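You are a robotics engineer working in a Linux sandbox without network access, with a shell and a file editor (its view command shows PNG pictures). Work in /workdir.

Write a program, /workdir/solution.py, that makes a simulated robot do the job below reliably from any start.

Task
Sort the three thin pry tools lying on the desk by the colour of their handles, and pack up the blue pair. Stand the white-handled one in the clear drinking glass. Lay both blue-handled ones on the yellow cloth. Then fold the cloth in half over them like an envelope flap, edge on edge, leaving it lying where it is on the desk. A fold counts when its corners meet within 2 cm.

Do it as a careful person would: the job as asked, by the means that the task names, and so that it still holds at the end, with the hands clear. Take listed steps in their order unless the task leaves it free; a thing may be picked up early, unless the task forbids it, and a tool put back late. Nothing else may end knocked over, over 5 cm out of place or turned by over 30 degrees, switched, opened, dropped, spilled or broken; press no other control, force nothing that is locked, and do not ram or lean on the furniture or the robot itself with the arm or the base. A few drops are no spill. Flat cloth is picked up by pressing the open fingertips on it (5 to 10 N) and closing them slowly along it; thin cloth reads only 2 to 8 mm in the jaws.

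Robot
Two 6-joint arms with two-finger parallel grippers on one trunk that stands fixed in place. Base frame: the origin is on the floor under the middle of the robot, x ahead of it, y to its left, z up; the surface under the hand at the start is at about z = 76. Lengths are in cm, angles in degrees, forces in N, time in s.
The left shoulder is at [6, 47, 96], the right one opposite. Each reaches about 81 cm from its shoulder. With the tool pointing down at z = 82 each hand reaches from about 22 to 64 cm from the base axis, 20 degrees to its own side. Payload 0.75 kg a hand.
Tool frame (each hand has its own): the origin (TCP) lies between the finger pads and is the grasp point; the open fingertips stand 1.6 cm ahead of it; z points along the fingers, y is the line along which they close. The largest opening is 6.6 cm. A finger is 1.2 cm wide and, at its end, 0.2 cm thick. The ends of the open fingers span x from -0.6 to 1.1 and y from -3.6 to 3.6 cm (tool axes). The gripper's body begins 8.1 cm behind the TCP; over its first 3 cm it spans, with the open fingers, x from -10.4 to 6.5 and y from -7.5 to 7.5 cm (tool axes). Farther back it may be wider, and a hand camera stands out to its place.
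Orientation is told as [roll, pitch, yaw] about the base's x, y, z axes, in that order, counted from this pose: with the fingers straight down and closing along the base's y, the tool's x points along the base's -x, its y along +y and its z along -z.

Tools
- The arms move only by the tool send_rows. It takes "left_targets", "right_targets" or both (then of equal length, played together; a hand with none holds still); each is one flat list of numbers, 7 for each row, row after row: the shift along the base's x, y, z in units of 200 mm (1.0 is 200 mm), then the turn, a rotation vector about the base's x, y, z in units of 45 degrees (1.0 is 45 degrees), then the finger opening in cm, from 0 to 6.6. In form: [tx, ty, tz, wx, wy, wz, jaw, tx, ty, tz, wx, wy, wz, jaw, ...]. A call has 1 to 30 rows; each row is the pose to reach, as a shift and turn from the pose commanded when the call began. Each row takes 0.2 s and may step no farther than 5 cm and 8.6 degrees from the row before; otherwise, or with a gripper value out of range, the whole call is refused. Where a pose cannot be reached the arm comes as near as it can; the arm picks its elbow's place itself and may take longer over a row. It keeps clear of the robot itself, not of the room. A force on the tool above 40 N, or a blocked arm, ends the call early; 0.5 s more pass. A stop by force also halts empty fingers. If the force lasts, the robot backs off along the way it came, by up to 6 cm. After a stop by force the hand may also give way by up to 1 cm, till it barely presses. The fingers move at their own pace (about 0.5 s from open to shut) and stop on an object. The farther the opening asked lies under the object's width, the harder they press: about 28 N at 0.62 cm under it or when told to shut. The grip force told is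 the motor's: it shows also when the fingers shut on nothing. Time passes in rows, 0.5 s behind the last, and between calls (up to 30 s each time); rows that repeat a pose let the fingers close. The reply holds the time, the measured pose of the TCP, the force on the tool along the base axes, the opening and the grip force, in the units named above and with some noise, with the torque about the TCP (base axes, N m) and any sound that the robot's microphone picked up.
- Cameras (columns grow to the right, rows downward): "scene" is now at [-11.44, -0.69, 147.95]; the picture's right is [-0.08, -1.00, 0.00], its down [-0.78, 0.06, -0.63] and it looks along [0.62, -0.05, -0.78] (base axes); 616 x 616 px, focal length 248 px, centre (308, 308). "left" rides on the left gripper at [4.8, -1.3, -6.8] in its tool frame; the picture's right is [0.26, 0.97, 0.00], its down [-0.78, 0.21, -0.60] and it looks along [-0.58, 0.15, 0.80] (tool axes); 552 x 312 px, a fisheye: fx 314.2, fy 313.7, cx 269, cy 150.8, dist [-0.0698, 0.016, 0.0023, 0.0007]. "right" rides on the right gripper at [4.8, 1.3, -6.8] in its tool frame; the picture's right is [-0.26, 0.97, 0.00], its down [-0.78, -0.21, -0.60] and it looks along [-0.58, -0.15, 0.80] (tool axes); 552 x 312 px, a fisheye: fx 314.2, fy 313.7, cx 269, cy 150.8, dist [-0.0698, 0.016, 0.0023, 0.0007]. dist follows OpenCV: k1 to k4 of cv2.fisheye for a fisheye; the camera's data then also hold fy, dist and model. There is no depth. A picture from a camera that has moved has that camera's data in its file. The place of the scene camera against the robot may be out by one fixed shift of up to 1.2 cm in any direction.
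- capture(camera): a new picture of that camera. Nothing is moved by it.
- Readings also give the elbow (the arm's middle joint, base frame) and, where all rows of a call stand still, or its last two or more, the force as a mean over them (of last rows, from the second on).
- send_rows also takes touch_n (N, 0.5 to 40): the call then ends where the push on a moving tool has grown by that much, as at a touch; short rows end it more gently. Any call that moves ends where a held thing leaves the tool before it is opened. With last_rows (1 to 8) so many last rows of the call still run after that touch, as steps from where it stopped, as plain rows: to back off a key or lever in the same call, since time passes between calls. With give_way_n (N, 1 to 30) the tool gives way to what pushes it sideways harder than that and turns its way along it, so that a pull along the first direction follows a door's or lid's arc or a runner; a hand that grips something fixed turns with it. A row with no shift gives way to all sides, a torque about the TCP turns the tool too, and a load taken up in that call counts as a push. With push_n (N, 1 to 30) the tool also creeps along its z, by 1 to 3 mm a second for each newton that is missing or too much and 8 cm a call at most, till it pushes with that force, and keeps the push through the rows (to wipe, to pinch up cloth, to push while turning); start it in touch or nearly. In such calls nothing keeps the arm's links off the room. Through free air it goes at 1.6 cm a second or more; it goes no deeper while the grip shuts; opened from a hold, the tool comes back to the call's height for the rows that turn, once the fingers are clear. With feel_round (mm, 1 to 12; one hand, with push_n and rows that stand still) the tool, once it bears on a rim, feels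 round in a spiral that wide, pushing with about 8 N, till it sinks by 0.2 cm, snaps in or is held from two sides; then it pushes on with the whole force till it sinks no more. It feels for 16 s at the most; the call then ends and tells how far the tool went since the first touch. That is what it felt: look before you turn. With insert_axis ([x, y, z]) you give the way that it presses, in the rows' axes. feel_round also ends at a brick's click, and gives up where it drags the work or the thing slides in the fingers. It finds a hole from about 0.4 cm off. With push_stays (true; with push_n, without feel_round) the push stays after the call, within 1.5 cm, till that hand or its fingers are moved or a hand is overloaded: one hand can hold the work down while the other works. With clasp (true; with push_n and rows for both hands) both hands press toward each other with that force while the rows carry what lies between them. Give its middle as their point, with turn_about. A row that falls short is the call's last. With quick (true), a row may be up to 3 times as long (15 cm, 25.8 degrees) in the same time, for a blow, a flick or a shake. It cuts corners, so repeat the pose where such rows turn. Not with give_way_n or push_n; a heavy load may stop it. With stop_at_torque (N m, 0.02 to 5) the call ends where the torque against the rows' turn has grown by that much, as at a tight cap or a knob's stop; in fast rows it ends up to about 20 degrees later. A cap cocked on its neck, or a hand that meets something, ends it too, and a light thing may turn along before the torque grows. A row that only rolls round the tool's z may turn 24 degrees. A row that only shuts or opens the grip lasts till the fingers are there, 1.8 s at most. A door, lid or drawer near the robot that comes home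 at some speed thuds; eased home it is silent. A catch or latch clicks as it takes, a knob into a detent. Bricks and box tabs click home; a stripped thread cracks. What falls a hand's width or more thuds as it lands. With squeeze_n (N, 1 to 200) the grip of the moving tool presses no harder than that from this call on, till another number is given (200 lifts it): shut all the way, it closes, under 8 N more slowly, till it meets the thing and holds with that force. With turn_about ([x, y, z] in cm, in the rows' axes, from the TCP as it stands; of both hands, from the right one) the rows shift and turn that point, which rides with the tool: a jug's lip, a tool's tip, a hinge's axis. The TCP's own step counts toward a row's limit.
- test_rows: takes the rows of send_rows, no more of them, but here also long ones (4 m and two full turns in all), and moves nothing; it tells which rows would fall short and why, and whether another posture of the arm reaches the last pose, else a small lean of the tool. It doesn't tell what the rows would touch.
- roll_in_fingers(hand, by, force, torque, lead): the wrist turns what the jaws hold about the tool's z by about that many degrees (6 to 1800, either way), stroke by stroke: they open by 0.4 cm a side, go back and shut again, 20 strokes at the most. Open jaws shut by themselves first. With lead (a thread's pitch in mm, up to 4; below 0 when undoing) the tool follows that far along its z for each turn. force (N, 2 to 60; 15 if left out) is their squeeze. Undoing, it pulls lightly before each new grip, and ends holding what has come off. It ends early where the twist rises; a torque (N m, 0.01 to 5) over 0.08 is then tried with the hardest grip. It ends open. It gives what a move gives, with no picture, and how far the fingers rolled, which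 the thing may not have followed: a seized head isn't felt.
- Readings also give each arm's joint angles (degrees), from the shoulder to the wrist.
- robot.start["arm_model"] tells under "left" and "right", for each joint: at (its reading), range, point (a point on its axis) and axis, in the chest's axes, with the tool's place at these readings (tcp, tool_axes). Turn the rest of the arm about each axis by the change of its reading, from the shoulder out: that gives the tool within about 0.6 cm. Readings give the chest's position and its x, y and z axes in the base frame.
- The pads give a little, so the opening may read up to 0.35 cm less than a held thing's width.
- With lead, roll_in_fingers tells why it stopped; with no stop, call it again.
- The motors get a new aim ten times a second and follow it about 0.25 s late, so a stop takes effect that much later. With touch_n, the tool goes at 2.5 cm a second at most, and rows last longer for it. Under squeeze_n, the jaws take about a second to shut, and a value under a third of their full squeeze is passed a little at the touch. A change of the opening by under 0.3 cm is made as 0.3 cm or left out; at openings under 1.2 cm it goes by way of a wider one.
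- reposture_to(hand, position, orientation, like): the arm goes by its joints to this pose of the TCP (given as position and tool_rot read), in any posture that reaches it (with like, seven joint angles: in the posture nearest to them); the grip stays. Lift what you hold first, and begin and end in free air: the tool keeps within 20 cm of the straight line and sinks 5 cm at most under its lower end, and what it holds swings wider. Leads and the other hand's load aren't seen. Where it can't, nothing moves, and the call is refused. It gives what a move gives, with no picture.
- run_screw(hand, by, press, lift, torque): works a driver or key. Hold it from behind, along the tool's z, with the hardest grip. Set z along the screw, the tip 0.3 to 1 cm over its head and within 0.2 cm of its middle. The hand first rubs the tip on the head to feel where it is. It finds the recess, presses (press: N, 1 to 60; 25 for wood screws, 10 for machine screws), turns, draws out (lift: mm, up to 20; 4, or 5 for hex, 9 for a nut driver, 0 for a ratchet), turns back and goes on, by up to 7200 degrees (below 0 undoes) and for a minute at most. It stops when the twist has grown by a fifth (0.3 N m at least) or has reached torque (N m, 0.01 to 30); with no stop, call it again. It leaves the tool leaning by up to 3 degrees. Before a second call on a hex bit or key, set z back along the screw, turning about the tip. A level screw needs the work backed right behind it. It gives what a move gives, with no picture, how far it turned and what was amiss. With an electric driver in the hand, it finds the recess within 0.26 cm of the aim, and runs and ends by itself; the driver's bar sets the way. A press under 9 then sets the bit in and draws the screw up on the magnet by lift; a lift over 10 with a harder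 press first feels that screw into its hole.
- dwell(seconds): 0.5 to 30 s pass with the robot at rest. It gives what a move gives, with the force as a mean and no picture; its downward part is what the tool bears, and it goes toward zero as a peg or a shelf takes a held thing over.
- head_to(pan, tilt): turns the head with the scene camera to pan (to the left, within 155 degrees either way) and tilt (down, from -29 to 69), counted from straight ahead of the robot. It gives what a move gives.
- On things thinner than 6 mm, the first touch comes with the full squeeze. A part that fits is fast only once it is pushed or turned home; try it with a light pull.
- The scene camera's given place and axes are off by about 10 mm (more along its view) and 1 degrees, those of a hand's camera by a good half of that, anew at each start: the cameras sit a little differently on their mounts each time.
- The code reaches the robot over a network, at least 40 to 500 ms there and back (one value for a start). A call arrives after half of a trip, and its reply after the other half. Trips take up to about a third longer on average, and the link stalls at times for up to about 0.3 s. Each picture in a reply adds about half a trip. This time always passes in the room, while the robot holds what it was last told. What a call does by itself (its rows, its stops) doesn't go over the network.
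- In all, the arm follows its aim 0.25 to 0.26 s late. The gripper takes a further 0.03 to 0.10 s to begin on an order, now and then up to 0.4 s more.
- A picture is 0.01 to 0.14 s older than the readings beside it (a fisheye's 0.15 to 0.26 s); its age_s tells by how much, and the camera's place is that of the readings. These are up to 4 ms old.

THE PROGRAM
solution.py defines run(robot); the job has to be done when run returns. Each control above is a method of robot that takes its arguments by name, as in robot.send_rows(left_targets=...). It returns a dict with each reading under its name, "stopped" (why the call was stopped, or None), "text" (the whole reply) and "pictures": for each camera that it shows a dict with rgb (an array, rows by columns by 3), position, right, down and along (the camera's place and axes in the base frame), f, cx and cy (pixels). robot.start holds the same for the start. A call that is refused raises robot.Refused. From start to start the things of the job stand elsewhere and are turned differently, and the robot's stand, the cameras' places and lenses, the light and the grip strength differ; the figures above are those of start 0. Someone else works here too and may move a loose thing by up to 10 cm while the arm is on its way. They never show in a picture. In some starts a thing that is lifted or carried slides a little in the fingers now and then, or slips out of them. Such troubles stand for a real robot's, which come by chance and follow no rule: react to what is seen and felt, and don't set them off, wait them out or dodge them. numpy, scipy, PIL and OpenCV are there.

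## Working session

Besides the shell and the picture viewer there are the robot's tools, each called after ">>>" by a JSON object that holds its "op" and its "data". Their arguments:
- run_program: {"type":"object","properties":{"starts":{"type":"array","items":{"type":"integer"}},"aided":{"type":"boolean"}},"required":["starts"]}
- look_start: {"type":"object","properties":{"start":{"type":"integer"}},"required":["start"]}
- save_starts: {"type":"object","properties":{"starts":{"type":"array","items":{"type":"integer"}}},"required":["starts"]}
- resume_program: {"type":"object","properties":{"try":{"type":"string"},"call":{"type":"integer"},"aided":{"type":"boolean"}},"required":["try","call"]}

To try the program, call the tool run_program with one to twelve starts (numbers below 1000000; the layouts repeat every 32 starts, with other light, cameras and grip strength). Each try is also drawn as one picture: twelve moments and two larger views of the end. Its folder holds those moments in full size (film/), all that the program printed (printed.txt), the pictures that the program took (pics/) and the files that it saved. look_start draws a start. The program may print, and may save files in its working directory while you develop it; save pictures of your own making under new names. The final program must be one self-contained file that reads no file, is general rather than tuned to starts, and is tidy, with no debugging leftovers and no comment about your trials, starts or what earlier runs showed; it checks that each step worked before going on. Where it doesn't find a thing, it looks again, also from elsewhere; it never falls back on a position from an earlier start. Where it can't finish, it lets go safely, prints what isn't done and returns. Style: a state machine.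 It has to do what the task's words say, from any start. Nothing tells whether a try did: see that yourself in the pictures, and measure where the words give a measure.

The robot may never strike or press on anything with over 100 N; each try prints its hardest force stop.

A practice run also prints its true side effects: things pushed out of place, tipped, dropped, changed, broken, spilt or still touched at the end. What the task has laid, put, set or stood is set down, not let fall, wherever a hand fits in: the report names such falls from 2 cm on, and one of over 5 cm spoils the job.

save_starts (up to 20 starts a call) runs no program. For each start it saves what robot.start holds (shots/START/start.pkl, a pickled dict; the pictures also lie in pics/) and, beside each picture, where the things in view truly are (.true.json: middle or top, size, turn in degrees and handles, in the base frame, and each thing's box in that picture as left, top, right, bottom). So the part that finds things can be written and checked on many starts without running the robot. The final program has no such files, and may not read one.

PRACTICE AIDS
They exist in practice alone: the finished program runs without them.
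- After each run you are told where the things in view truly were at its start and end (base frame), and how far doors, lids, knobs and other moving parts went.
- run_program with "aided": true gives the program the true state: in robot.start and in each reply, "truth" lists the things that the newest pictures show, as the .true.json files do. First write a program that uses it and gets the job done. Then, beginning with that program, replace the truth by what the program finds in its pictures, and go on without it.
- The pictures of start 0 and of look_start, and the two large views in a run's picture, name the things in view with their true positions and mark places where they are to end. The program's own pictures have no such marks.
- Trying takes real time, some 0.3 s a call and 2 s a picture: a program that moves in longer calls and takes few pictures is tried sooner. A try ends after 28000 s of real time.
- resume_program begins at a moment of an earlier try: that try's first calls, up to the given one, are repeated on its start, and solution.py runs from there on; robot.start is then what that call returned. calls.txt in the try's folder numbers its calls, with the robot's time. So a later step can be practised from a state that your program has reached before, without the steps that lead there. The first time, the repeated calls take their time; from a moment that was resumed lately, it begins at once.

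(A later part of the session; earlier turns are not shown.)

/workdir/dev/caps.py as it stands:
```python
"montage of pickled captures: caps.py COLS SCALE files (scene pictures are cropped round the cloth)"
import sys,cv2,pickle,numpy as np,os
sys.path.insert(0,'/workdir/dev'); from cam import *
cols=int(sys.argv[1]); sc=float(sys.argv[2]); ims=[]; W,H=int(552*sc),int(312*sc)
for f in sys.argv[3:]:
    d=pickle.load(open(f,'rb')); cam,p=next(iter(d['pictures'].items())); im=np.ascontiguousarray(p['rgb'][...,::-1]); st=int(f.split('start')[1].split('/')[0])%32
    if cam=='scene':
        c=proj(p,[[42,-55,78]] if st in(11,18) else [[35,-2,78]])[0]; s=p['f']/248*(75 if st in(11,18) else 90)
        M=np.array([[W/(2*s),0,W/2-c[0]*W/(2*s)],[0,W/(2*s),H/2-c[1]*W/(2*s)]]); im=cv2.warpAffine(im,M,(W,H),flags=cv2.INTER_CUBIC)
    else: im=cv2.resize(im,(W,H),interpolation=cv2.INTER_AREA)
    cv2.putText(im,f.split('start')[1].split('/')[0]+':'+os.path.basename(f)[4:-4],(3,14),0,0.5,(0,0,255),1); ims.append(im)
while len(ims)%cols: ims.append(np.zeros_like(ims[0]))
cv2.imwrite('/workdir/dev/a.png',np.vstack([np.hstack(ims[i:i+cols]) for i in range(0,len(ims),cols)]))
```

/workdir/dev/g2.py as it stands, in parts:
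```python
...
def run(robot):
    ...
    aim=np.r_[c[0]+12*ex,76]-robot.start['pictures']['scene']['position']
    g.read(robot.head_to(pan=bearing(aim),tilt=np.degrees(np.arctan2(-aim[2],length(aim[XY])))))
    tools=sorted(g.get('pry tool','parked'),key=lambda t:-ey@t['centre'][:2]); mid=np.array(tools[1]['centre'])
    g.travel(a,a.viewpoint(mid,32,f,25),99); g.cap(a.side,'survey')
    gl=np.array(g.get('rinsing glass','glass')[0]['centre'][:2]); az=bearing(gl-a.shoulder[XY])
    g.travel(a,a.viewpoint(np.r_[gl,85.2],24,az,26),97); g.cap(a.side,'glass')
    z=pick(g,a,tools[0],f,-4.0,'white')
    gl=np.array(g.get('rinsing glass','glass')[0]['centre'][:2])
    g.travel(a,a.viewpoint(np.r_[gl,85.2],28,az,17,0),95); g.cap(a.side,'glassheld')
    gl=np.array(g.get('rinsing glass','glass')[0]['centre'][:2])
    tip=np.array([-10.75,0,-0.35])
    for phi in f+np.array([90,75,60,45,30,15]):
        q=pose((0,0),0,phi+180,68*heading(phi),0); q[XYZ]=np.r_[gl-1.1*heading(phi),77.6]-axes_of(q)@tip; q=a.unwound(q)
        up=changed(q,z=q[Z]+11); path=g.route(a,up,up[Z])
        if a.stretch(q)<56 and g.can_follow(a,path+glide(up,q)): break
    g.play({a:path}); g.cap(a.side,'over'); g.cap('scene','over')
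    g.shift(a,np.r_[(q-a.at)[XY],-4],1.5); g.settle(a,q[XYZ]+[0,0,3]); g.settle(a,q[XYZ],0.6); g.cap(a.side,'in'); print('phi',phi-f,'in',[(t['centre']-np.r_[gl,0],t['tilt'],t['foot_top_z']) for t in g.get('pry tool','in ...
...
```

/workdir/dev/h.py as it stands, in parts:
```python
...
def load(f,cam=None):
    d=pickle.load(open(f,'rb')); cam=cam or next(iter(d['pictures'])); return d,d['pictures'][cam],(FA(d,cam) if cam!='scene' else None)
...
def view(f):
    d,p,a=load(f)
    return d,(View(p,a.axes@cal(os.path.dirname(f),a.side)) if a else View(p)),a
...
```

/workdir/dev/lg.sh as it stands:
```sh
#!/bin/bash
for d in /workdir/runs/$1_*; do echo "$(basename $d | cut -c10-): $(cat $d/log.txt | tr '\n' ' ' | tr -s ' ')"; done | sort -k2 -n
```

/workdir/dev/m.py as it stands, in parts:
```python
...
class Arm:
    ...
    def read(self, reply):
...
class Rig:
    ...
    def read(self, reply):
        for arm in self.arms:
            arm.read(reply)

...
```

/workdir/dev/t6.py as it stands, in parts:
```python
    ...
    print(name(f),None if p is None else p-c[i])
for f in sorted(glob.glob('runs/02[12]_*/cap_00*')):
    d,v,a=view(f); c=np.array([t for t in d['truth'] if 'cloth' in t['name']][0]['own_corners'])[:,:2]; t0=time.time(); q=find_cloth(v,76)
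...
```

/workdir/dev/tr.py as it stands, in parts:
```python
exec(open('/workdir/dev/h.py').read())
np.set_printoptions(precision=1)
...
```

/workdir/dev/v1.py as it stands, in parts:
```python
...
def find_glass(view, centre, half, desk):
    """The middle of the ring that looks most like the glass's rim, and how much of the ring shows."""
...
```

>>> {"op": "run_program", "data": {"starts": [0,1,2,3,4,6,7,13], "aided": true}}

```text
start 0: the program ran to its end; ended at 100 s after 98 calls; force stops 0; side effects: none; picture: runs/024_start0/film.png
truly, at the start (base frame, cm): pry tool middle [30.3, 24.0, 76.4], turned -90.0 degrees; beaker top [47.5, 18.4, 77.2], turned -120.0 degrees; pry tool middle [30.3, 19.0, 76.4], turned -90.0 degrees; microfibre cloth middle [40.3, -7.3, 76.3], its own corners [[23.8, 9.7, 76.3], [23.5, -22.7, 76.4], [55.8, -23.5, 76.5], [56.0, 8.7, 76.7]], 100% lying open; pry tool middle [30.3, 14.0, 76.4], turned -90.0 degrees; right desk area top [40.2, -7.2, 76.0], turned -90.0 degrees; rinsing glass middle [47.5, 18.4, 80.6], turned -120.0 degrees; task lamp switch middle [54.6, -26.2, 78.8], slid to 0.0 (shut 0.0, open 0.7); joystick middle [66.9, 14.8, 89.3], turned to -0.0 degrees (shut 0.0, open -12.0); coin button middle [67.9, 27.0, 87.5], slid to -0.0 (shut 0.0, open 0.3); start button middle [64.6, 7.4, 81.1], slid to -0.0 (shut 0.0, open 0.3); select button middle [67.5, 2.4, 81.1], slid to -0.0 (shut 0.0, open 0.3); b button middle [72.7, 3.9, 85.8], slid to -0.0 (shut 0.0, open 0.3); arcade control panel middle [72.1, 8.9, 85.3], turned to -0.0 degrees (shut 0.0, open 75.0); screen link lead middle [78.6, 31.4, 98.8]; a button middle [74.9, 0.8, 86.0], slid to -0.0 (shut 0.0, open 0.3)
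truly, at the end (base frame, cm): beaker top [47.5, 18.4, 77.2], turned -120.0 degrees; pry tool middle [30.3, 19.0, 76.4], turned -90.0 degrees; microfibre cloth middle [33.4, -6.7, 76.6], its own corners [[23.5, 9.5, 76.3], [25.6, -22.8, 76.5], [26.4, -22.4, 77.1], [25.6, 8.9, 77.0]], 52% lying open; pry tool middle [30.3, 14.0, 76.4], turned -90.0 degrees; right desk area top [40.2, -7.2, 76.0], turned -90.0 degrees; rinsing glass middle [47.5, 18.4, 80.6], turned -120.0 degrees; task lamp switch middle [54.6, -26.2, 78.8], slid to 0.0 (shut 0.0, open 0.7)
truly, parts that move: task lamp switch slides from 0 (shut) to 7 (open) mm: 0 at the start, 0 to 0 on the way, 0 at the end; joystick turns from 0 (shut) to -12 (open) degrees: -0 at the start, -0 to -0 on the way, -0 at the end; coin button slides from 0 (shut) to 3 (open) mm: -0 at the start, -0 to -0 on the way, -0 at the end; start button slides from 0 (shut) to 3 (open) mm: -0 at the start, -0 to -0 on the way, -0 at the end; select button slides from 0 (shut) to 3 (open) mm: -0 at the start, -0 to -0 on the way, -0 at the end; b button slides from 0 (shut) to 3 (open) mm: -0 at the start, -0 to -0 on the way, -0 at the end; arcade control panel turns from 0 (shut) to 75 (open) degrees: -0 at the start, -0 to -0 on the way, -0 at the end; a button slides from 0 (shut) to 3 (open) mm: -0 at the start, -0 to -0 on the way, -0 at the end

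start 1: the program ran to its end; ended at 119 s after 86 calls; force stops 0; side effects: none; picture: runs/024_start1/film.png
truly, at the start (base frame, cm): pry tool middle [30.3, 24.0, 76.4], turned -90.0 degrees; beaker top [46.5, 26.8, 77.2], turned 30.0 degrees; pry tool middle [30.3, 19.0, 76.4], turned -90.0 degrees; microfibre cloth middle [40.3, -7.3, 76.3], its own corners [[23.8, 9.7, 76.3], [23.5, -22.7, 76.4], [55.8, -23.5, 76.5], [56.0, 8.7, 76.7]], 100% lying open; pry tool middle [30.3, 14.0, 76.4], turned -90.0 degrees; right desk area top [40.2, -7.2, 76.0], turned -90.0 degrees; rinsing glass middle [46.5, 26.8, 80.6], turned 30.0 degrees; joystick middle [66.9, 14.8, 89.3], turned to -0.0 degrees (shut 0.0, open -12.0); coin button middle [67.9, 27.0, 87.5], slid to -0.0 (shut 0.0, open 0.3); task lamp switch middle [54.6, -26.2, 78.8], slid to 0.0 (shut 0.0, open 0.7); start button middle [64.6, 7.4, 81.1], slid to -0.0 (shut 0.0, open 0.3); select button middle [67.5, 2.4, 81.1], slid to -0.0 (shut 0.0, open 0.3); b button middle [72.7, 3.9, 85.8], slid to -0.0 (shut 0.0, open 0.3); screen link lead middle [78.6, 31.4, 98.8]; arcade control panel middle [72.1, 8.9, 85.3], turned to -0.0 degrees (shut 0.0, open 75.0); nippers handle middle [60.3, 46.7, 76.7], turned to -0.0 degrees (shut 0.0, open 14.0)
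truly, at the end (base frame, cm): pry tool middle [30.3, 24.0, 76.4], turned -90.0 degrees; beaker top [46.5, 26.8, 77.2], turned 30.0 degrees; pry tool middle [30.3, 19.0, 76.4], turned -90.0 degrees; microfibre cloth middle [33.2, -6.4, 76.6], its own corners [[24.5, 10.0, 76.3], [24.9, -22.3, 76.4], [25.6, -21.6, 77.3], [26.5, 10.0, 77.4]], 52% lying open; pry tool middle [30.3, 14.0, 76.4], turned -90.0 degrees; right desk area top [40.2, -7.2, 76.0], turned -90.0 degrees; rinsing glass middle [46.5, 26.8, 80.6], turned 30.0 degrees; task lamp switch middle [54.6, -26.2, 78.8], slid to 0.0 (shut 0.0, open 0.7); joystick middle [66.9, 14.8, 89.3], turned to -0.0 degrees (shut 0.0, open -12.0); nippers handle middle [60.3, 46.7, 76.7], turned to -0.0 degrees (shut 0.0, open 14.0); blue nippers middle [63.2, 45.8, 76.7], turned -129.0 degrees; wall lamp button middle [63.0, -61.2, 98.2], slid to -0.0 (shut 0.0, open 0.3); circuit board middle [65.9, 39.8, 76.9], turned -38.0 degrees
truly, parts that move: joystick turns from 0 (shut) to -12 (open) degrees: -0 at the start, -0 to -0 on the way, -0 at the end; coin button slides from 0 (shut) to 3 (open) mm: -0 at the start, -0 to -0 on the way, -0 at the end; task lamp switch slides from 0 (shut) to 7 (open) mm: 0 at the start, 0 to 0 on the way, 0 at the end; start button slides from 0 (shut) to 3 (open) mm: -0 at the start, -0 to -0 on the way, -0 at the end; select button slides from 0 (shut) to 3 (open) mm: -0 at the start, -0 to -0 on the way, -0 at the end; b button slides from 0 (shut) to 3 (open) mm: -0 at the start, -0 to -0 on the way, -0 at the end; arcade control panel turns from 0 (shut) to 75 (open) degrees: -0 at the start, -0 to -0 on the way, -0 at the end; nippers handle turns from 0 (shut) to 14 (open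) degrees: -0 at the start, -0 to -0 on the way, -0 at the end

start 2: the program ran to its end; ended at 118 s after 92 calls; force stops 0; side effects: none; picture: runs/024_start2/film.png
truly, at the start (base frame, cm): pry tool middle [30.3, 24.0, 76.4], turned -90.0 degrees; beaker top [45.8, 24.4, 77.2], turned -28.0 degrees; pry tool middle [30.3, 19.0, 76.4], turned -90.0 degrees; microfibre cloth middle [40.3, -7.3, 76.3], its own corners [[23.8, 9.7, 76.3], [23.5, -22.7, 76.4], [55.8, -23.5, 76.5], [56.0, 8.8, 76.7]], 100% lying open; pry tool middle [30.3, 14.0, 76.4], turned -90.0 degrees; right desk area top [40.2, -7.2, 76.0], turned -90.0 degrees; rinsing glass middle [45.8, 24.4, 80.6], turned -28.0 degrees; joystick middle [66.9, 14.8, 89.3], turned to -0.0 degrees (shut 0.0, open -12.0); start button middle [64.6, 7.4, 81.1], slid to -0.0 (shut 0.0, open 0.3); coin button middle [67.9, 27.0, 87.5], slid to -0.0 (shut 0.0, open 0.3); select button middle [67.5, 2.5, 81.1], slid to -0.0 (shut 0.0, open 0.3); b button middle [72.7, 3.9, 85.8], slid to -0.0 (shut 0.0, open 0.3); arcade control panel middle [72.1, 8.9, 85.3], turned to -0.0 degrees (shut 0.0, open 75.0); a button middle [74.9, 0.8, 86.0], slid to -0.0 (shut 0.0, open 0.3); r button middle [76.2, -2.8, 85.6], slid to -0.0 (shut 0.0, open 0.3); y button middle [75.7, 5.8, 87.4], slid to -0.0 (shut 0.0, open 0.3)
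truly, at the end (base frame, cm): pry tool middle [30.3, 24.0, 76.4], turned -90.0 degrees; beaker top [45.8, 24.4, 77.2], turned -28.0 degrees; pry tool middle [30.3, 19.0, 76.4], turned -90.0 degrees; microfibre cloth middle [33.1, -6.9, 76.6], its own corners [[24.7, 9.9, 76.3], [24.4, -22.4, 76.5], [25.3, -22.2, 77.4], [26.2, 9.4, 77.1]], 52% lying open; pry tool middle [30.3, 14.0, 76.4], turned -90.0 degrees; right desk area top [40.2, -7.2, 76.0], turned -90.0 degrees; rinsing glass middle [45.8, 24.4, 80.6], turned -28.0 degrees; task lamp switch middle [54.6, -26.2, 78.8], slid to 0.0 (shut 0.0, open 0.7); joystick middle [66.9, 14.8, 89.3], turned to -0.0 degrees (shut 0.0, open -12.0); blue nippers middle [63.2, 45.8, 76.7], turned -129.0 degrees; circuit board middle [65.9, 39.8, 76.9], turned -38.0 degrees
truly, parts that move: joystick turns from 0 (shut) to -12 (open) degrees: -0 at the start, -0 to -0 on the way, -0 at the end; start button slides from 0 (shut) to 3 (open) mm: -0 at the start, -0 to -0 on the way, -0 at the end; coin button slides from 0 (shut) to 3 (open) mm: -0 at the start, -0 to -0 on the way, -0 at the end; select button slides from 0 (shut) to 3 (open) mm: -0 at the start, -0 to -0 on the way, -0 at the end; b button slides from 0 (shut) to 3 (open) mm: -0 at the start, -0 to -0 on the way, -0 at the end; arcade control panel turns from 0 (shut) to 75 (open) degrees: -0 at the start, -0 to -0 on the way, -0 at the end; a button slides from 0 (shut) to 3 (open) mm: -0 at the start, -0 to -0 on the way, -0 at the end; r button slides from 0 (shut) to 3 (open) mm: -0 at the start, -0 to -0 on the way, -0 at the end

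start 3: the program ran to its end; ended at 138 s after 89 calls; force stops 0; side effects: none; picture: runs/024_start3/film.png
truly, at the start (base frame, cm): pry tool middle [30.3, 24.0, 76.4], turned -90.0 degrees; beaker top [42.7, 26.3, 77.2], turned -88.0 degrees; pry tool middle [30.3, 19.0, 76.4], turned -90.0 degrees; microfibre cloth middle [40.3, -7.3, 76.3], its own corners [[23.8, 9.7, 76.3], [23.5, -22.7, 76.4], [55.8, -23.5, 76.5], [56.0, 8.8, 76.7]], 100% lying open; pry tool middle [30.3, 14.0, 76.4], turned -90.0 degrees; right desk area top [40.2, -7.2, 76.0], turned -90.0 degrees; rinsing glass middle [42.7, 26.3, 80.6], turned -88.0 degrees; task lamp switch middle [54.6, -26.2, 78.8], slid to 0.0 (shut 0.0, open 0.7); start button middle [64.6, 7.4, 81.1], slid to -0.0 (shut 0.0, open 0.3); joystick middle [66.9, 14.8, 89.3], turned to -0.0 degrees (shut 0.0, open -12.0); select button middle [67.5, 2.5, 81.1], slid to -0.0 (shut 0.0, open 0.3); coin button middle [67.9, 27.0, 87.5], slid to -0.0 (shut 0.0, open 0.3); b button middle [72.7, 3.9, 85.8], slid to -0.0 (shut 0.0, open 0.3); arcade control panel middle [72.1, 8.9, 85.3], turned to -0.0 degrees (shut 0.0, open 75.0); a button middle [74.9, 0.8, 86.0], slid to -0.0 (shut 0.0, open 0.3); r button middle [76.2, -2.8, 85.6], slid to -0.0 (shut 0.0, open 0.3)
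truly, at the end (base frame, cm): pry tool middle [30.3, 24.0, 76.4], turned -90.0 degrees; beaker top [42.7, 26.3, 77.2], turned -88.0 degrees; pry tool middle [30.3, 19.0, 76.4], turned -90.0 degrees; microfibre cloth middle [32.2, -6.9, 76.6], its own corners [[23.8, 9.9, 76.3], [24.2, -22.4, 76.4], [24.7, -22.9, 76.9], [24.3, 8.1, 76.9]], 52% lying open; pry tool middle [30.3, 14.0, 76.4], turned -90.0 degrees; right desk area top [40.2, -7.2, 76.0], turned -90.0 degrees; rinsing glass middle [42.7, 26.3, 80.6], turned -88.0 degrees; joystick middle [66.9, 14.8, 89.3], turned to -0.0 degrees (shut 0.0, open -12.0); monitor power button middle [73.3, -39.6, 100.6], slid to -0.0 (shut 0.0, open 0.2); blue nippers middle [63.2, 45.8, 76.7], turned -129.0 degrees; circuit board middle [65.9, 39.8, 76.9], turned -38.0 degrees
truly, parts that move: task lamp switch slides from 0 (shut) to 7 (open) mm: 0 at the start, 0 to 0 on the way, 0 at the end; start button slides from 0 (shut) to 3 (open) mm: -0 at the start, -0 to -0 on the way, -0 at the end; joystick turns from 0 (shut) to -12 (open) degrees: -0 at the start, -0 to -0 on the way, -0 at the end; select button slides from 0 (shut) to 3 (open) mm: -0 at the start, -0 to -0 on the way, -0 at the end; coin button slides from 0 (shut) to 3 (open) mm: -0 at the start, -0 to -0 on the way, -0 at the end; b button slides from 0 (shut) to 3 (open) mm: -0 at the start, -0 to -0 on the way, -0 at the end; arcade control panel turns from 0 (shut) to 75 (open) degrees: -0 at the start, -0 to -0 on the way, -0 at the end; a button slides from 0 (shut) to 3 (open) mm: -0 at the start, -0 to -0 on the way, -0 at the end

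start 4: the program ran to its end; ended at 147 s after 95 calls; force stops 0; side effects: none; picture: runs/024_start4/film.png
truly, at the start (base frame, cm): pry tool middle [30.3, 24.0, 76.4], turned -90.0 degrees; beaker top [47.6, 23.1, 77.2], turned -37.0 degrees; pry tool middle [30.3, 19.0, 76.4], turned -90.0 degrees; microfibre cloth middle [40.3, -7.3, 76.3], its own corners [[23.8, 9.7, 76.3], [23.5, -22.7, 76.4], [55.8, -23.5, 76.5], [56.0, 8.8, 76.7]], 100% lying open; pry tool middle [30.3, 14.0, 76.4], turned -90.0 degrees; right desk area top [40.2, -7.2, 76.0], turned -90.0 degrees; rinsing glass middle [47.6, 23.1, 80.6], turned -37.0 degrees; coin button middle [67.9, 27.0, 87.5], slid to -0.0 (shut 0.0, open 0.3); joystick middle [66.9, 14.8, 89.3], turned to -0.0 degrees (shut 0.0, open -12.0); nippers handle middle [60.3, 46.7, 76.7], turned to -0.0 degrees (shut 0.0, open 14.0); blue nippers middle [63.2, 45.8, 76.7], turned -129.0 degrees; circuit board middle [65.9, 39.8, 76.9], turned -38.0 degrees; screen link lead middle [78.6, 31.4, 98.8]; video plug middle [69.1, 42.5, 76.8], turned -38.0 degrees; board power plug middle [70.2, 41.0, 76.7], turned -38.0 degrees; start button middle [64.6, 7.4, 81.1], slid to -0.0 (shut 0.0, open 0.3)
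truly, at the end (base frame, cm): pry tool middle [30.3, 24.0, 76.4], turned -90.0 degrees; beaker top [47.6, 23.1, 77.2], turned -37.0 degrees; pry tool middle [30.3, 19.0, 76.4], turned -90.0 degrees; microfibre cloth middle [33.2, -6.7, 76.6], its own corners [[24.6, 9.9, 76.3], [24.6, -22.4, 76.5], [25.3, -21.9, 77.6], [26.8, 9.8, 77.2]], 52% lying open; pry tool middle [30.3, 14.0, 76.4], turned -90.0 degrees; right desk area top [40.2, -7.2, 76.0], turned -90.0 degrees; rinsing glass middle [47.6, 23.1, 80.6], turned -37.0 degrees; joystick middle [66.9, 14.8, 89.3], turned to -0.0 degrees (shut 0.0, open -12.0); nippers handle middle [60.3, 46.7, 76.7], turned to -0.0 degrees (shut 0.0, open 14.0); blue nippers middle [63.2, 45.8, 76.7], turned -129.0 degrees; circuit board middle [65.9, 39.8, 76.9], turned -38.0 degrees
truly, parts that move: coin button slides from 0 (shut) to 3 (open) mm: -0 at the start, -0 to -0 on the way, -0 at the end; joystick turns from 0 (shut) to -12 (open) degrees: -0 at the start, -0 to -0 on the way, -0 at the end; nippers handle turns from 0 (shut) to 14 (open) degrees: -0 at the start, -0 to -0 on the way, -0 at the end; start button slides from 0 (shut) to 3 (open) mm: -0 at the start, -0 to -0 on the way, -0 at the end; select button slides from 0 (shut) to 3 (open) mm: -0 at the start, -0 to -0 on the way, -0 at the end; b button slides from 0 (shut) to 3 (open) mm: -0 at the start, -0 to -0 on the way, -0 at the end; arcade control panel turns from 0 (shut) to 75 (open) degrees: -0 at the start, -0 to -0 on the way, -0 at the end; a button slides from 0 (shut) to 3 (open) mm: -0 at the start, -0 to -0 on the way, -0 at the end

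start 6: the program ran to its end; ended at 110 s after 87 calls; force stops 0; side effects: none; picture: runs/024_start6/film.png
truly, at the start (base frame, cm): pry tool middle [30.3, 24.0, 76.4], turned -90.0 degrees; beaker top [48.2, 25.9, 77.2], turned 95.0 degrees; pry tool middle [30.3, 19.0, 76.4], turned -90.0 degrees; microfibre cloth middle [40.3, -7.3, 76.3], its own corners [[23.8, 9.7, 76.3], [23.5, -22.7, 76.4], [55.8, -23.5, 76.5], [56.0, 8.8, 76.7]], 100% lying open; pry tool middle [30.3, 14.0, 76.4], turned -90.0 degrees; right desk area top [40.2, -7.2, 76.0], turned -90.0 degrees; rinsing glass middle [48.2, 25.9, 80.6], turned 95.0 degrees; task lamp switch middle [54.6, -26.2, 78.8], slid to 0.0 (shut 0.0, open 0.7); start button middle [64.6, 7.4, 81.1], slid to -0.0 (shut 0.0, open 0.3); select button middle [67.5, 2.5, 81.1], slid to -0.0 (shut 0.0, open 0.3); joystick middle [66.9, 14.8, 89.3], turned to -0.0 degrees (shut 0.0, open -12.0); b button middle [72.7, 3.9, 85.8], slid to -0.0 (shut 0.0, open 0.3); coin button middle [67.9, 27.0, 87.5], slid to -0.0 (shut 0.0, open 0.3); arcade control panel middle [72.1, 8.9, 85.3], turned to -0.0 degrees (shut 0.0, open 75.0); a button middle [74.9, 0.8, 86.0], slid to -0.0 (shut 0.0, open 0.3); r button middle [76.2, -2.8, 85.6], slid to -0.0 (shut 0.0, open 0.3)
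truly, at the end (base frame, cm): pry tool middle [30.3, 24.0, 76.4], turned -90.0 degrees; beaker top [48.2, 25.9, 77.2], turned 95.0 degrees; pry tool middle [30.3, 19.0, 76.4], turned -90.0 degrees; microfibre cloth middle [33.2, -6.8, 76.6], its own corners [[24.8, 10.1, 76.3], [24.5, -22.3, 76.5], [25.5, -22.0, 77.3], [26.1, 9.1, 77.0]], 52% lying open; pry tool middle [30.3, 14.0, 76.4], turned -90.0 degrees; right desk area top [40.2, -7.2, 76.0], turned -90.0 degrees; rinsing glass middle [48.2, 25.9, 80.6], turned 95.0 degrees; task lamp switch middle [54.6, -26.2, 78.8], slid to 0.0 (shut 0.0, open 0.7); joystick middle [66.9, 14.8, 89.3], turned to -0.0 degrees (shut 0.0, open -12.0); monitor power button middle [73.3, -39.6, 100.6], slid to -0.0 (shut 0.0, open 0.2); circuit board middle [65.9, 39.8, 76.9], turned -38.0 degrees
truly, parts that move: task lamp switch slides from 0 (shut) to 7 (open) mm: 0 at the start, 0 to 0 on the way, 0 at the end; start button slides from 0 (shut) to 3 (open) mm: -0 at the start, -0 to -0 on the way, -0 at the end; select button slides from 0 (shut) to 3 (open) mm: -0 at the start, -0 to -0 on the way, -0 at the end; joystick turns from 0 (shut) to -12 (open) degrees: -0 at the start, -0 to -0 on the way, -0 at the end; b button slides from 0 (shut) to 3 (open) mm: -0 at the start, -0 to -0 on the way, -0 at the end; coin button slides from 0 (shut) to 3 (open) mm: -0 at the start, -0 to -0 on the way, -0 at the end; arcade control panel turns from 0 (shut) to 75 (open) degrees: -0 at the start, -0 to -0 on the way, -0 at the end; a button slides from 0 (shut) to 3 (open) mm: -0 at the start, -0 to -0 on the way, -0 at the end

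start 7: the program ran to its end; ended at 105 s after 84 calls; force stops 0; side effects: none; picture: runs/024_start7/film.png
truly, at the start (base frame, cm): pry tool middle [30.3, 24.0, 76.4], turned -90.0 degrees; beaker top [46.4, 25.4, 77.2], turned 50.0 degrees; pry tool middle [30.3, 19.0, 76.4], turned -90.0 degrees; microfibre cloth middle [40.3, -7.3, 76.3], its own corners [[23.8, 9.7, 76.3], [23.5, -22.7, 76.4], [55.8, -23.5, 76.5], [56.0, 8.8, 76.7]], 100% lying open; pry tool middle [30.3, 14.0, 76.4], turned -90.0 degrees; right desk area top [40.2, -7.2, 76.0], turned -90.0 degrees; rinsing glass middle [46.4, 25.4, 80.6], turned 50.0 degrees; coin button middle [67.9, 27.0, 87.5], slid to -0.0 (shut 0.0, open 0.3); nippers handle middle [60.3, 46.7, 76.7], turned to -0.0 degrees (shut 0.0, open 14.0); blue nippers middle [63.2, 45.8, 76.7], turned -129.0 degrees; task lamp switch middle [54.6, -26.2, 78.8], slid to 0.0 (shut 0.0, open 0.7); circuit board middle [65.9, 39.8, 76.9], turned -38.0 degrees; joystick middle [66.9, 14.8, 89.3], turned to -0.0 degrees (shut 0.0, open -12.0); screen link lead middle [78.6, 31.4, 98.8]; video plug middle [69.1, 42.5, 76.8], turned -38.0 degrees; start button middle [64.6, 7.4, 81.1], slid to -0.0 (shut 0.0, open 0.3)
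truly, at the end (base frame, cm): pry tool middle [30.3, 24.0, 76.4], turned -90.0 degrees; beaker top [46.4, 25.4, 77.2], turned 50.0 degrees; pry tool middle [30.3, 19.0, 76.4], turned -90.0 degrees; microfibre cloth middle [32.3, -5.5, 76.6], its own corners [[22.9, 10.0, 76.3], [25.7, -22.2, 76.4], [24.5, -20.9, 77.5], [24.6, 11.0, 76.9]], 53% lying open; pry tool middle [30.3, 14.0, 76.4], turned -90.0 degrees; right desk area top [40.2, -7.2, 76.0], turned -90.0 degrees; rinsing glass middle [46.4, 25.4, 80.6], turned 50.0 degrees; task lamp switch middle [54.6, -26.2, 78.8], slid to 0.0 (shut 0.0, open 0.7); joystick middle [66.9, 14.8, 89.3], turned to -0.0 degrees (shut 0.0, open -12.0); monitor power button middle [73.3, -39.6, 100.6], slid to -0.0 (shut 0.0, open 0.2); blue nippers middle [63.2, 45.8, 76.7], turned -129.0 degrees; circuit board middle [65.9, 39.8, 76.9], turned -38.0 degrees
truly, parts that move: coin button slides from 0 (shut) to 3 (open) mm: -0 at the start, -0 to -0 on the way, -0 at the end; nippers handle turns from 0 (shut) to 14 (open) degrees: -0 at the start, -0 to -0 on the way, -0 at the end; task lamp switch slides from 0 (shut) to 7 (open) mm: 0 at the start, 0 to 0 on the way, 0 at the end; joystick turns from 0 (shut) to -12 (open) degrees: -0 at the start, -0 to -0 on the way, -0 at the end; start button slides from 0 (shut) to 3 (open) mm: -0 at the start, -0 to -0 on the way, -0 at the end; monitor power button slides from 0 (shut) to 2 (open) mm: -0 at the start, -0 to -0 on the way, -0 at the end; select button slides from 0 (shut) to 3 (open) mm: -0 at the start, -0 to -0 on the way, -0 at the end; b button slides from 0 (shut) to 3 (open) mm: -0 at the start, -0 to -0 on the way, -0 at the end

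start 13: the program ran to its end; ended at 119 s after 107 calls; force stops 0; side effects: none; picture: runs/024_start13/film.png
truly, at the start (base frame, cm): pry tool middle [30.3, 24.0, 76.4], turned -90.0 degrees; beaker top [43.3, 19.8, 77.2], turned 85.0 degrees; pry tool middle [30.3, 19.0, 76.4], turned -90.0 degrees; microfibre cloth middle [40.3, -7.3, 76.3], its own corners [[23.8, 9.7, 76.3], [23.5, -22.7, 76.4], [55.8, -23.5, 76.5], [56.0, 8.8, 76.7]], 100% lying open; pry tool middle [30.3, 14.0, 76.4], turned -90.0 degrees; right desk area top [40.2, -7.2, 76.0], turned -90.0 degrees; rinsing glass middle [43.3, 19.8, 80.6], turned 85.0 degrees; joystick middle [66.9, 14.8, 89.3], turned to -0.0 degrees (shut 0.0, open -12.0); start button middle [64.6, 7.4, 81.1], slid to -0.0 (shut 0.0, open 0.3); coin button middle [67.9, 27.0, 87.5], slid to -0.0 (shut 0.0, open 0.3); select button middle [67.5, 2.5, 81.1], slid to -0.0 (shut 0.0, open 0.3); b button middle [72.7, 3.9, 85.8], slid to -0.0 (shut 0.0, open 0.3); arcade control panel middle [72.1, 8.9, 85.3], turned to -0.0 degrees (shut 0.0, open 75.0); a button middle [74.9, 0.8, 86.0], slid to -0.0 (shut 0.0, open 0.3); r button middle [76.2, -2.8, 85.6], slid to -0.0 (shut 0.0, open 0.3); y button middle [75.7, 5.8, 87.4], slid to -0.0 (shut 0.0, open 0.3)
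truly, at the end (base frame, cm): pry tool middle [30.3, 24.0, 76.4], turned -90.0 degrees; beaker top [43.3, 19.8, 77.2], turned 85.0 degrees; pry tool middle [30.3, 19.0, 76.4], turned -90.0 degrees; microfibre cloth middle [32.2, -6.7, 76.6], its own corners [[23.5, 9.7, 76.3], [24.9, -22.6, 76.4], [25.1, -23.0, 77.1], [23.9, 9.0, 76.9]], 52% lying open; pry tool middle [30.3, 14.0, 76.4], turned -90.0 degrees; right desk area top [40.2, -7.2, 76.0], turned -90.0 degrees; rinsing glass middle [43.3, 19.8, 80.6], turned 85.0 degrees; joystick middle [66.9, 14.8, 89.3], turned to -0.0 degrees (shut 0.0, open -12.0); nippers handle middle [60.3, 46.7, 76.7], turned to -0.0 degrees (shut 0.0, open 14.0); blue nippers middle [63.2, 45.8, 76.7], turned -129.0 degrees; circuit board middle [65.9, 39.8, 76.9], turned -38.0 degrees; wall lamp button middle [63.0, -61.1, 98.2], slid to -0.0 (shut 0.0, open 0.3)
truly, parts that move: joystick turns from 0 (shut) to -12 (open) degrees: -0 at the start, -0 to -0 on the way, -0 at the end; start button slides from 0 (shut) to 3 (open) mm: -0 at the start, -0 to -0 on the way, -0 at the end; coin button slides from 0 (shut) to 3 (open) mm: -0 at the start, -0 to -0 on the way, -0 at the end; select button slides from 0 (shut) to 3 (open) mm: -0 at the start, -0 to -0 on the way, -0 at the end; b button slides from 0 (shut) to 3 (open) mm: -0 at the start, -0 to -0 on the way, -0 at the end; arcade control panel turns from 0 (shut) to 75 (open) degrees: -0 at the start, -0 to -0 on the way, -0 at the end; a button slides from 0 (shut) to 3 (open) mm: -0 at the start, -0 to -0 on the way, -0 at the end; r button slides from 0 (shut) to 3 (open) mm: -0 at the start, -0 to -0 on the way, -0 at the end
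```

```bash
cd /workdir; dev/lg.sh 024
```

```text
6: 0 {} off [ 0.2 -0.1] [0.5 0.2] gap 0.39 0.23 z 77.2 77.1 held [ 2.1 -2. 2.7] [2.5 1.6 2.6] END [ 1.3 -1. 0.7] [1. 0.3 0.8] 1.8 1.3 low [24.8 10.1] [ 24.5 -22.3] 
2: 1 {'sweep': 3.5} off [ 0.1 -0. ] [0.2 0. ] gap 0.27 0.27 z 77.0 76.8 held [ 2. -1.7 2.4] [2.3 1.6 2.4] END [ 1.5 -0.5 0.8] [0.9 0.2 0.9] 1.8 1.3 low [24.7 9.9] [ 24.4 -22.4] 
1: 2 {'inset': -0.9} off [ 0.1 -0.1] [0.3 0.1] gap 0.26 0.4 z 77.1 76.8 held [ 2.3 -1.8 2.6] [1.9 1.9 2.2] END [2. 0. 1.1] [0.7 0.7 0.9] 2.3 1.3 low [24.5 10. ] [ 24.9 -22.3] 
0: 3 {'jaw': 4.5, 'inset': -0.9, 'sweep': 3.5} off [ 0. -0.2] [0.5 0.2] gap 0.33 0.44 z 76.9 76.8 held [ 1.9 -1.8 2.9] [2.4 2. 2.4] CRASH Setback('left hand out of reach, approached as far as the arm can') [('run', 580), ('steer', 211), ('play', 168)] 
3: 4 {'out': 15, 'ox': 2.3, 'oy': 1.2} NOCORNER right 77.8 off [ 0.3 -0. ] [0.1 0.3] gap 0.23 0.6 z 77.3 77.4 held [ 2.7 -0.4 2.8] [2.2 0.7 2.7] END [ 0.5 -1.8 0.6] [ 0.5 -0.5 0.5] 2.0 0.9 low [23.8 9.9] [ 24.2 -22.4] 
13: 5 {'out': 15, 'ox': 2.3, 'oy': 1.2, 'sweep': 3.5, 'sy': 0.4} off [ 0.1 -0.1] [0.6 0.3] gap 0.22 0.6 z 77.2 77.2 held [ 2.7 -0.6 2.8] [2. 0.4 2.6] END [ 0.4 -0.7 0.6] [ 0.2 -0.4 0.7] 1.0 0.8 low [23.5 9.7] [ 24.9 -22.6] 
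7: 6 {'jaw': 4.5, 'inset': -1.3, 'ox': 1.3, 'oy': 1.3} off [ 0.2 -0. ] [ 0.1 -0. ] gap 0.43 0.34 z 77.7 76.8 NOLOW left 1 held [ 2.8 -0.4 3.2] [1.2 1.4 2.2] END [1.7 1. 0.6] [-1.2 1.3 1.1] 2.1 2.1 low [22.9 10. ] [ 25.7 -22.2] 
4: 7 {'out': 75, 'ox': 1.3, 'oy': 2.3} off [ 0.3 -0.1] [0.4 0.4] gap 0.27 0.53 z 77.0 77.0 NOLOW right 0 NOLOW left 0 NOLOW right 1 NOLOW left 1 held [ 3. -1.8 2.7] [2.9 2.1 2.7] END [ 2.2 -0.1 0.9] [0.7 0.5 1.1] 2.4 1.4 low [24.6 9.9] [ 24.6 -22.4] 
```

```bash
cd /workdir
cat > dev/t7.py <<'E'
exec(open('/workdir/dev/h.py').read())
out={}
for f in sorted(sum((glob.glob('runs/02[12]_*/cap_*_%s_[lr]*'%k) for k in ('survey','glass','glassheld','over','stood')),[])):
    d,v,a=view(f); run=os.path.dirname(f)
    g=np.array([t for t in pickle.load(open(glob.glob(run+'/cap_00*')[0],'rb'))['truth'] if t['name']=='rinsing glass'][0]['centre'][:2])
    t0=time.time(); tag=f.split('_')[-2]; p,s=find_glass(v,g+[1,1],20 if tag=='survey' else 8,76)
    out.setdefault(run,[]).append(f"{tag} {s:.2f}{str((p-g).round(1)).replace(' ]',']')}")
for r,o in out.items(): print(r[5:],*o)
print(time.time()-t0)
E
python3 dev/t7.py; python3 dev/caps.py 4 0.7 runs/022_start{2,13,15,25,28,7}/cap_*_{over_left,stood_left}*.pkl
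```

```text
Traceback (most recent call last):
  File "/workdir/dev/t7.py", line 5, in <module>
    g=np.array([t for t in pickle.load(open(glob.glob(run+'/cap_00*')[0],'rb'))['truth'] if t['name']=='rinsing glass'][0]['centre'][:2])
               ~~~~~~~~~~~~~~~~~~~~~~~~~~~~~~~~~~~~~~~~~~~~~~~~~~~~~~~~~~~~~~~~~~~~~~~~~~~~~~~~~~~~~~~~~~~~~~~~~~~~~~~~^^^
IndexError: list index out of range
Traceback (most recent call last):
  File "/workdir/dev/caps.py", line 6, in <module>
    d=pickle.load(open(f,'rb')); cam,p=next(iter(d['pictures'].items())); im=np.ascontiguousarray(p['rgb'][...,::-1]); st=int(f.split('start')[1].split('/')[0])%32
                  ~~~~^^^^^^^^
FileNotFoundError: [Errno 2] No such file or directory: 'runs/022_start2/cap_*_stood_left*.pkl'
```

View /workdir/dev/a.png

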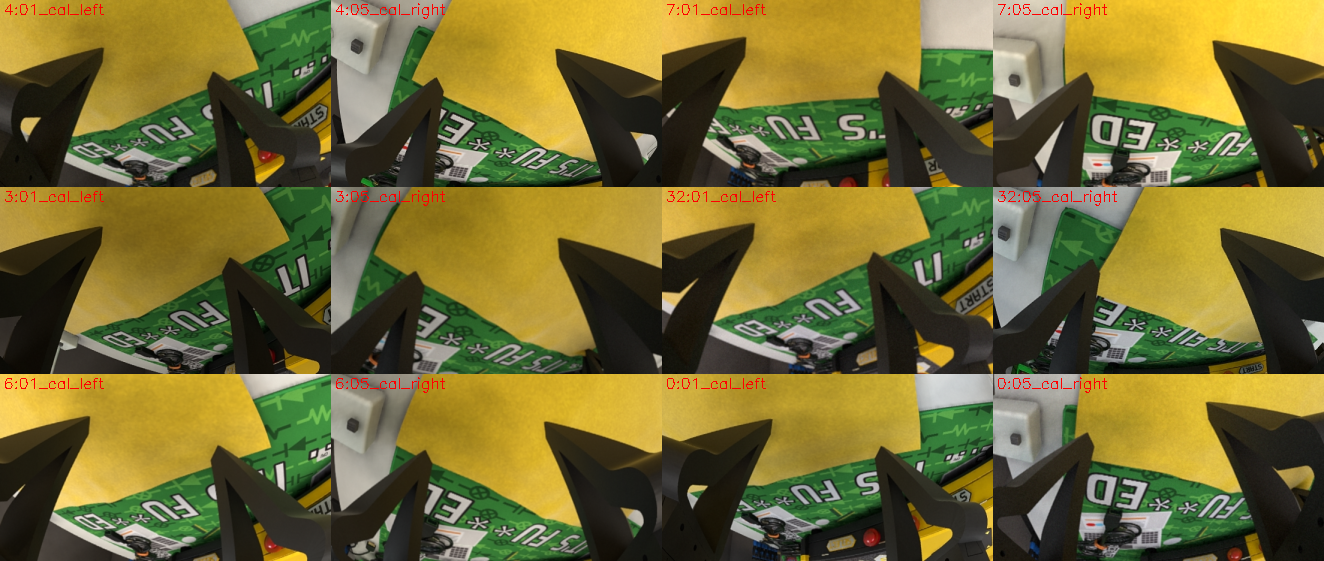

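```bash
cd /workdir; python3 - <<'E'
s=open('dev/t7.py').read()
s=s.replace("""g=np.array([t for t in pickle.load(open(glob.glob(run+'/cap_00*')[0],'rb'))['truth'] if t['name']=='rinsing glass'][0]['centre'][:2])""","""g=np.array(next(t for k in sorted(glob.glob(run+'/cap_*')) for t in pickle.load(open(k,'rb'))['truth'] if t['name']=='rinsing glass')['centre'][:2])""")
open('dev/t7.py','w').write(s)
E
python3 dev/t7.py; python3 dev/caps.py 4 0.7 $(ls runs/022_start*/cap_*_over_[lr]*.pkl | head -6) $(ls runs/022_start*/cap_*_stood_[lr]*.pkl | head -6)
```

```text
021_start21 survey 0.59[1.3 1.5] survey 0.80[0.6 1.1] glassheld 0.72[0.5 0.7] over 0.36[ 1.  -0.2] stood 0.82[0.4 0.8]
021_start6 survey 0.60[17.8 12.2] survey 0.81[1.1 0.8] glassheld 0.80[1.  0.2] over 0.36[-0.5  8.5] stood 0.71[0.9 0.5]
022_start11 survey 0.50[ 1.4 -8.9] glass 0.75[ 0.4 -0.3]
022_start13 survey 0.82[-1.2 -1.] glass 1.00[-0.4 -1.1] glassheld 0.68[-0.4 -1.5] over 0.38[-1.7  0.4] stood 0.92[-0.8 -1.1]
022_start15 survey 0.71[0.2 0.5] glass 0.97[0.3 0.4] glassheld 0.91[0.4 0.4] over 0.33[ 0.4 -0.] stood 0.96[0.3 0.2]
022_start19 survey 0.63[-1.  -1.2] glass 0.90[ 0.4 -0.6] glassheld 0.79[ 0.2 -1.] over 0.36[-0.7  0.1]
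022_start2 survey 0.66[-1.1  0.5] glass 0.97[ 0.  -0.5] glassheld 0.91[ 0.  -0.7] over 0.48[-0.1 -0.1]
022_start25 survey 0.78[-0.8  0.3] glass 0.93[ 0.2 -0.4] glassheld 0.87[ 0.1 -0.6] over 0.28[ 0.2 -0.4] stood 0.92[ 0.1 -0.4]
022_start28 survey 0.65[0.6 3.] glass 0.81[0.  1.4] glassheld 0.83[-0.1  1.4] over 0.14[-5.3  4.4] stood 0.87[0.1 1.1]
022_start4 survey 0.50[-1.3 -1.2] glass 0.94[-0.2 -2.] glassheld 0.82[-0.3 -2.3] over 0.36[-1.3 -0.6] stood 0.92[-0.2 -1.8]
022_start7 survey 0.75[ 2.3 -1.3] glass 0.83[1.3 0.1] glassheld 0.80[1.6 0.2] over 0.30[3.7 4.3]
0.04043912887573242
```

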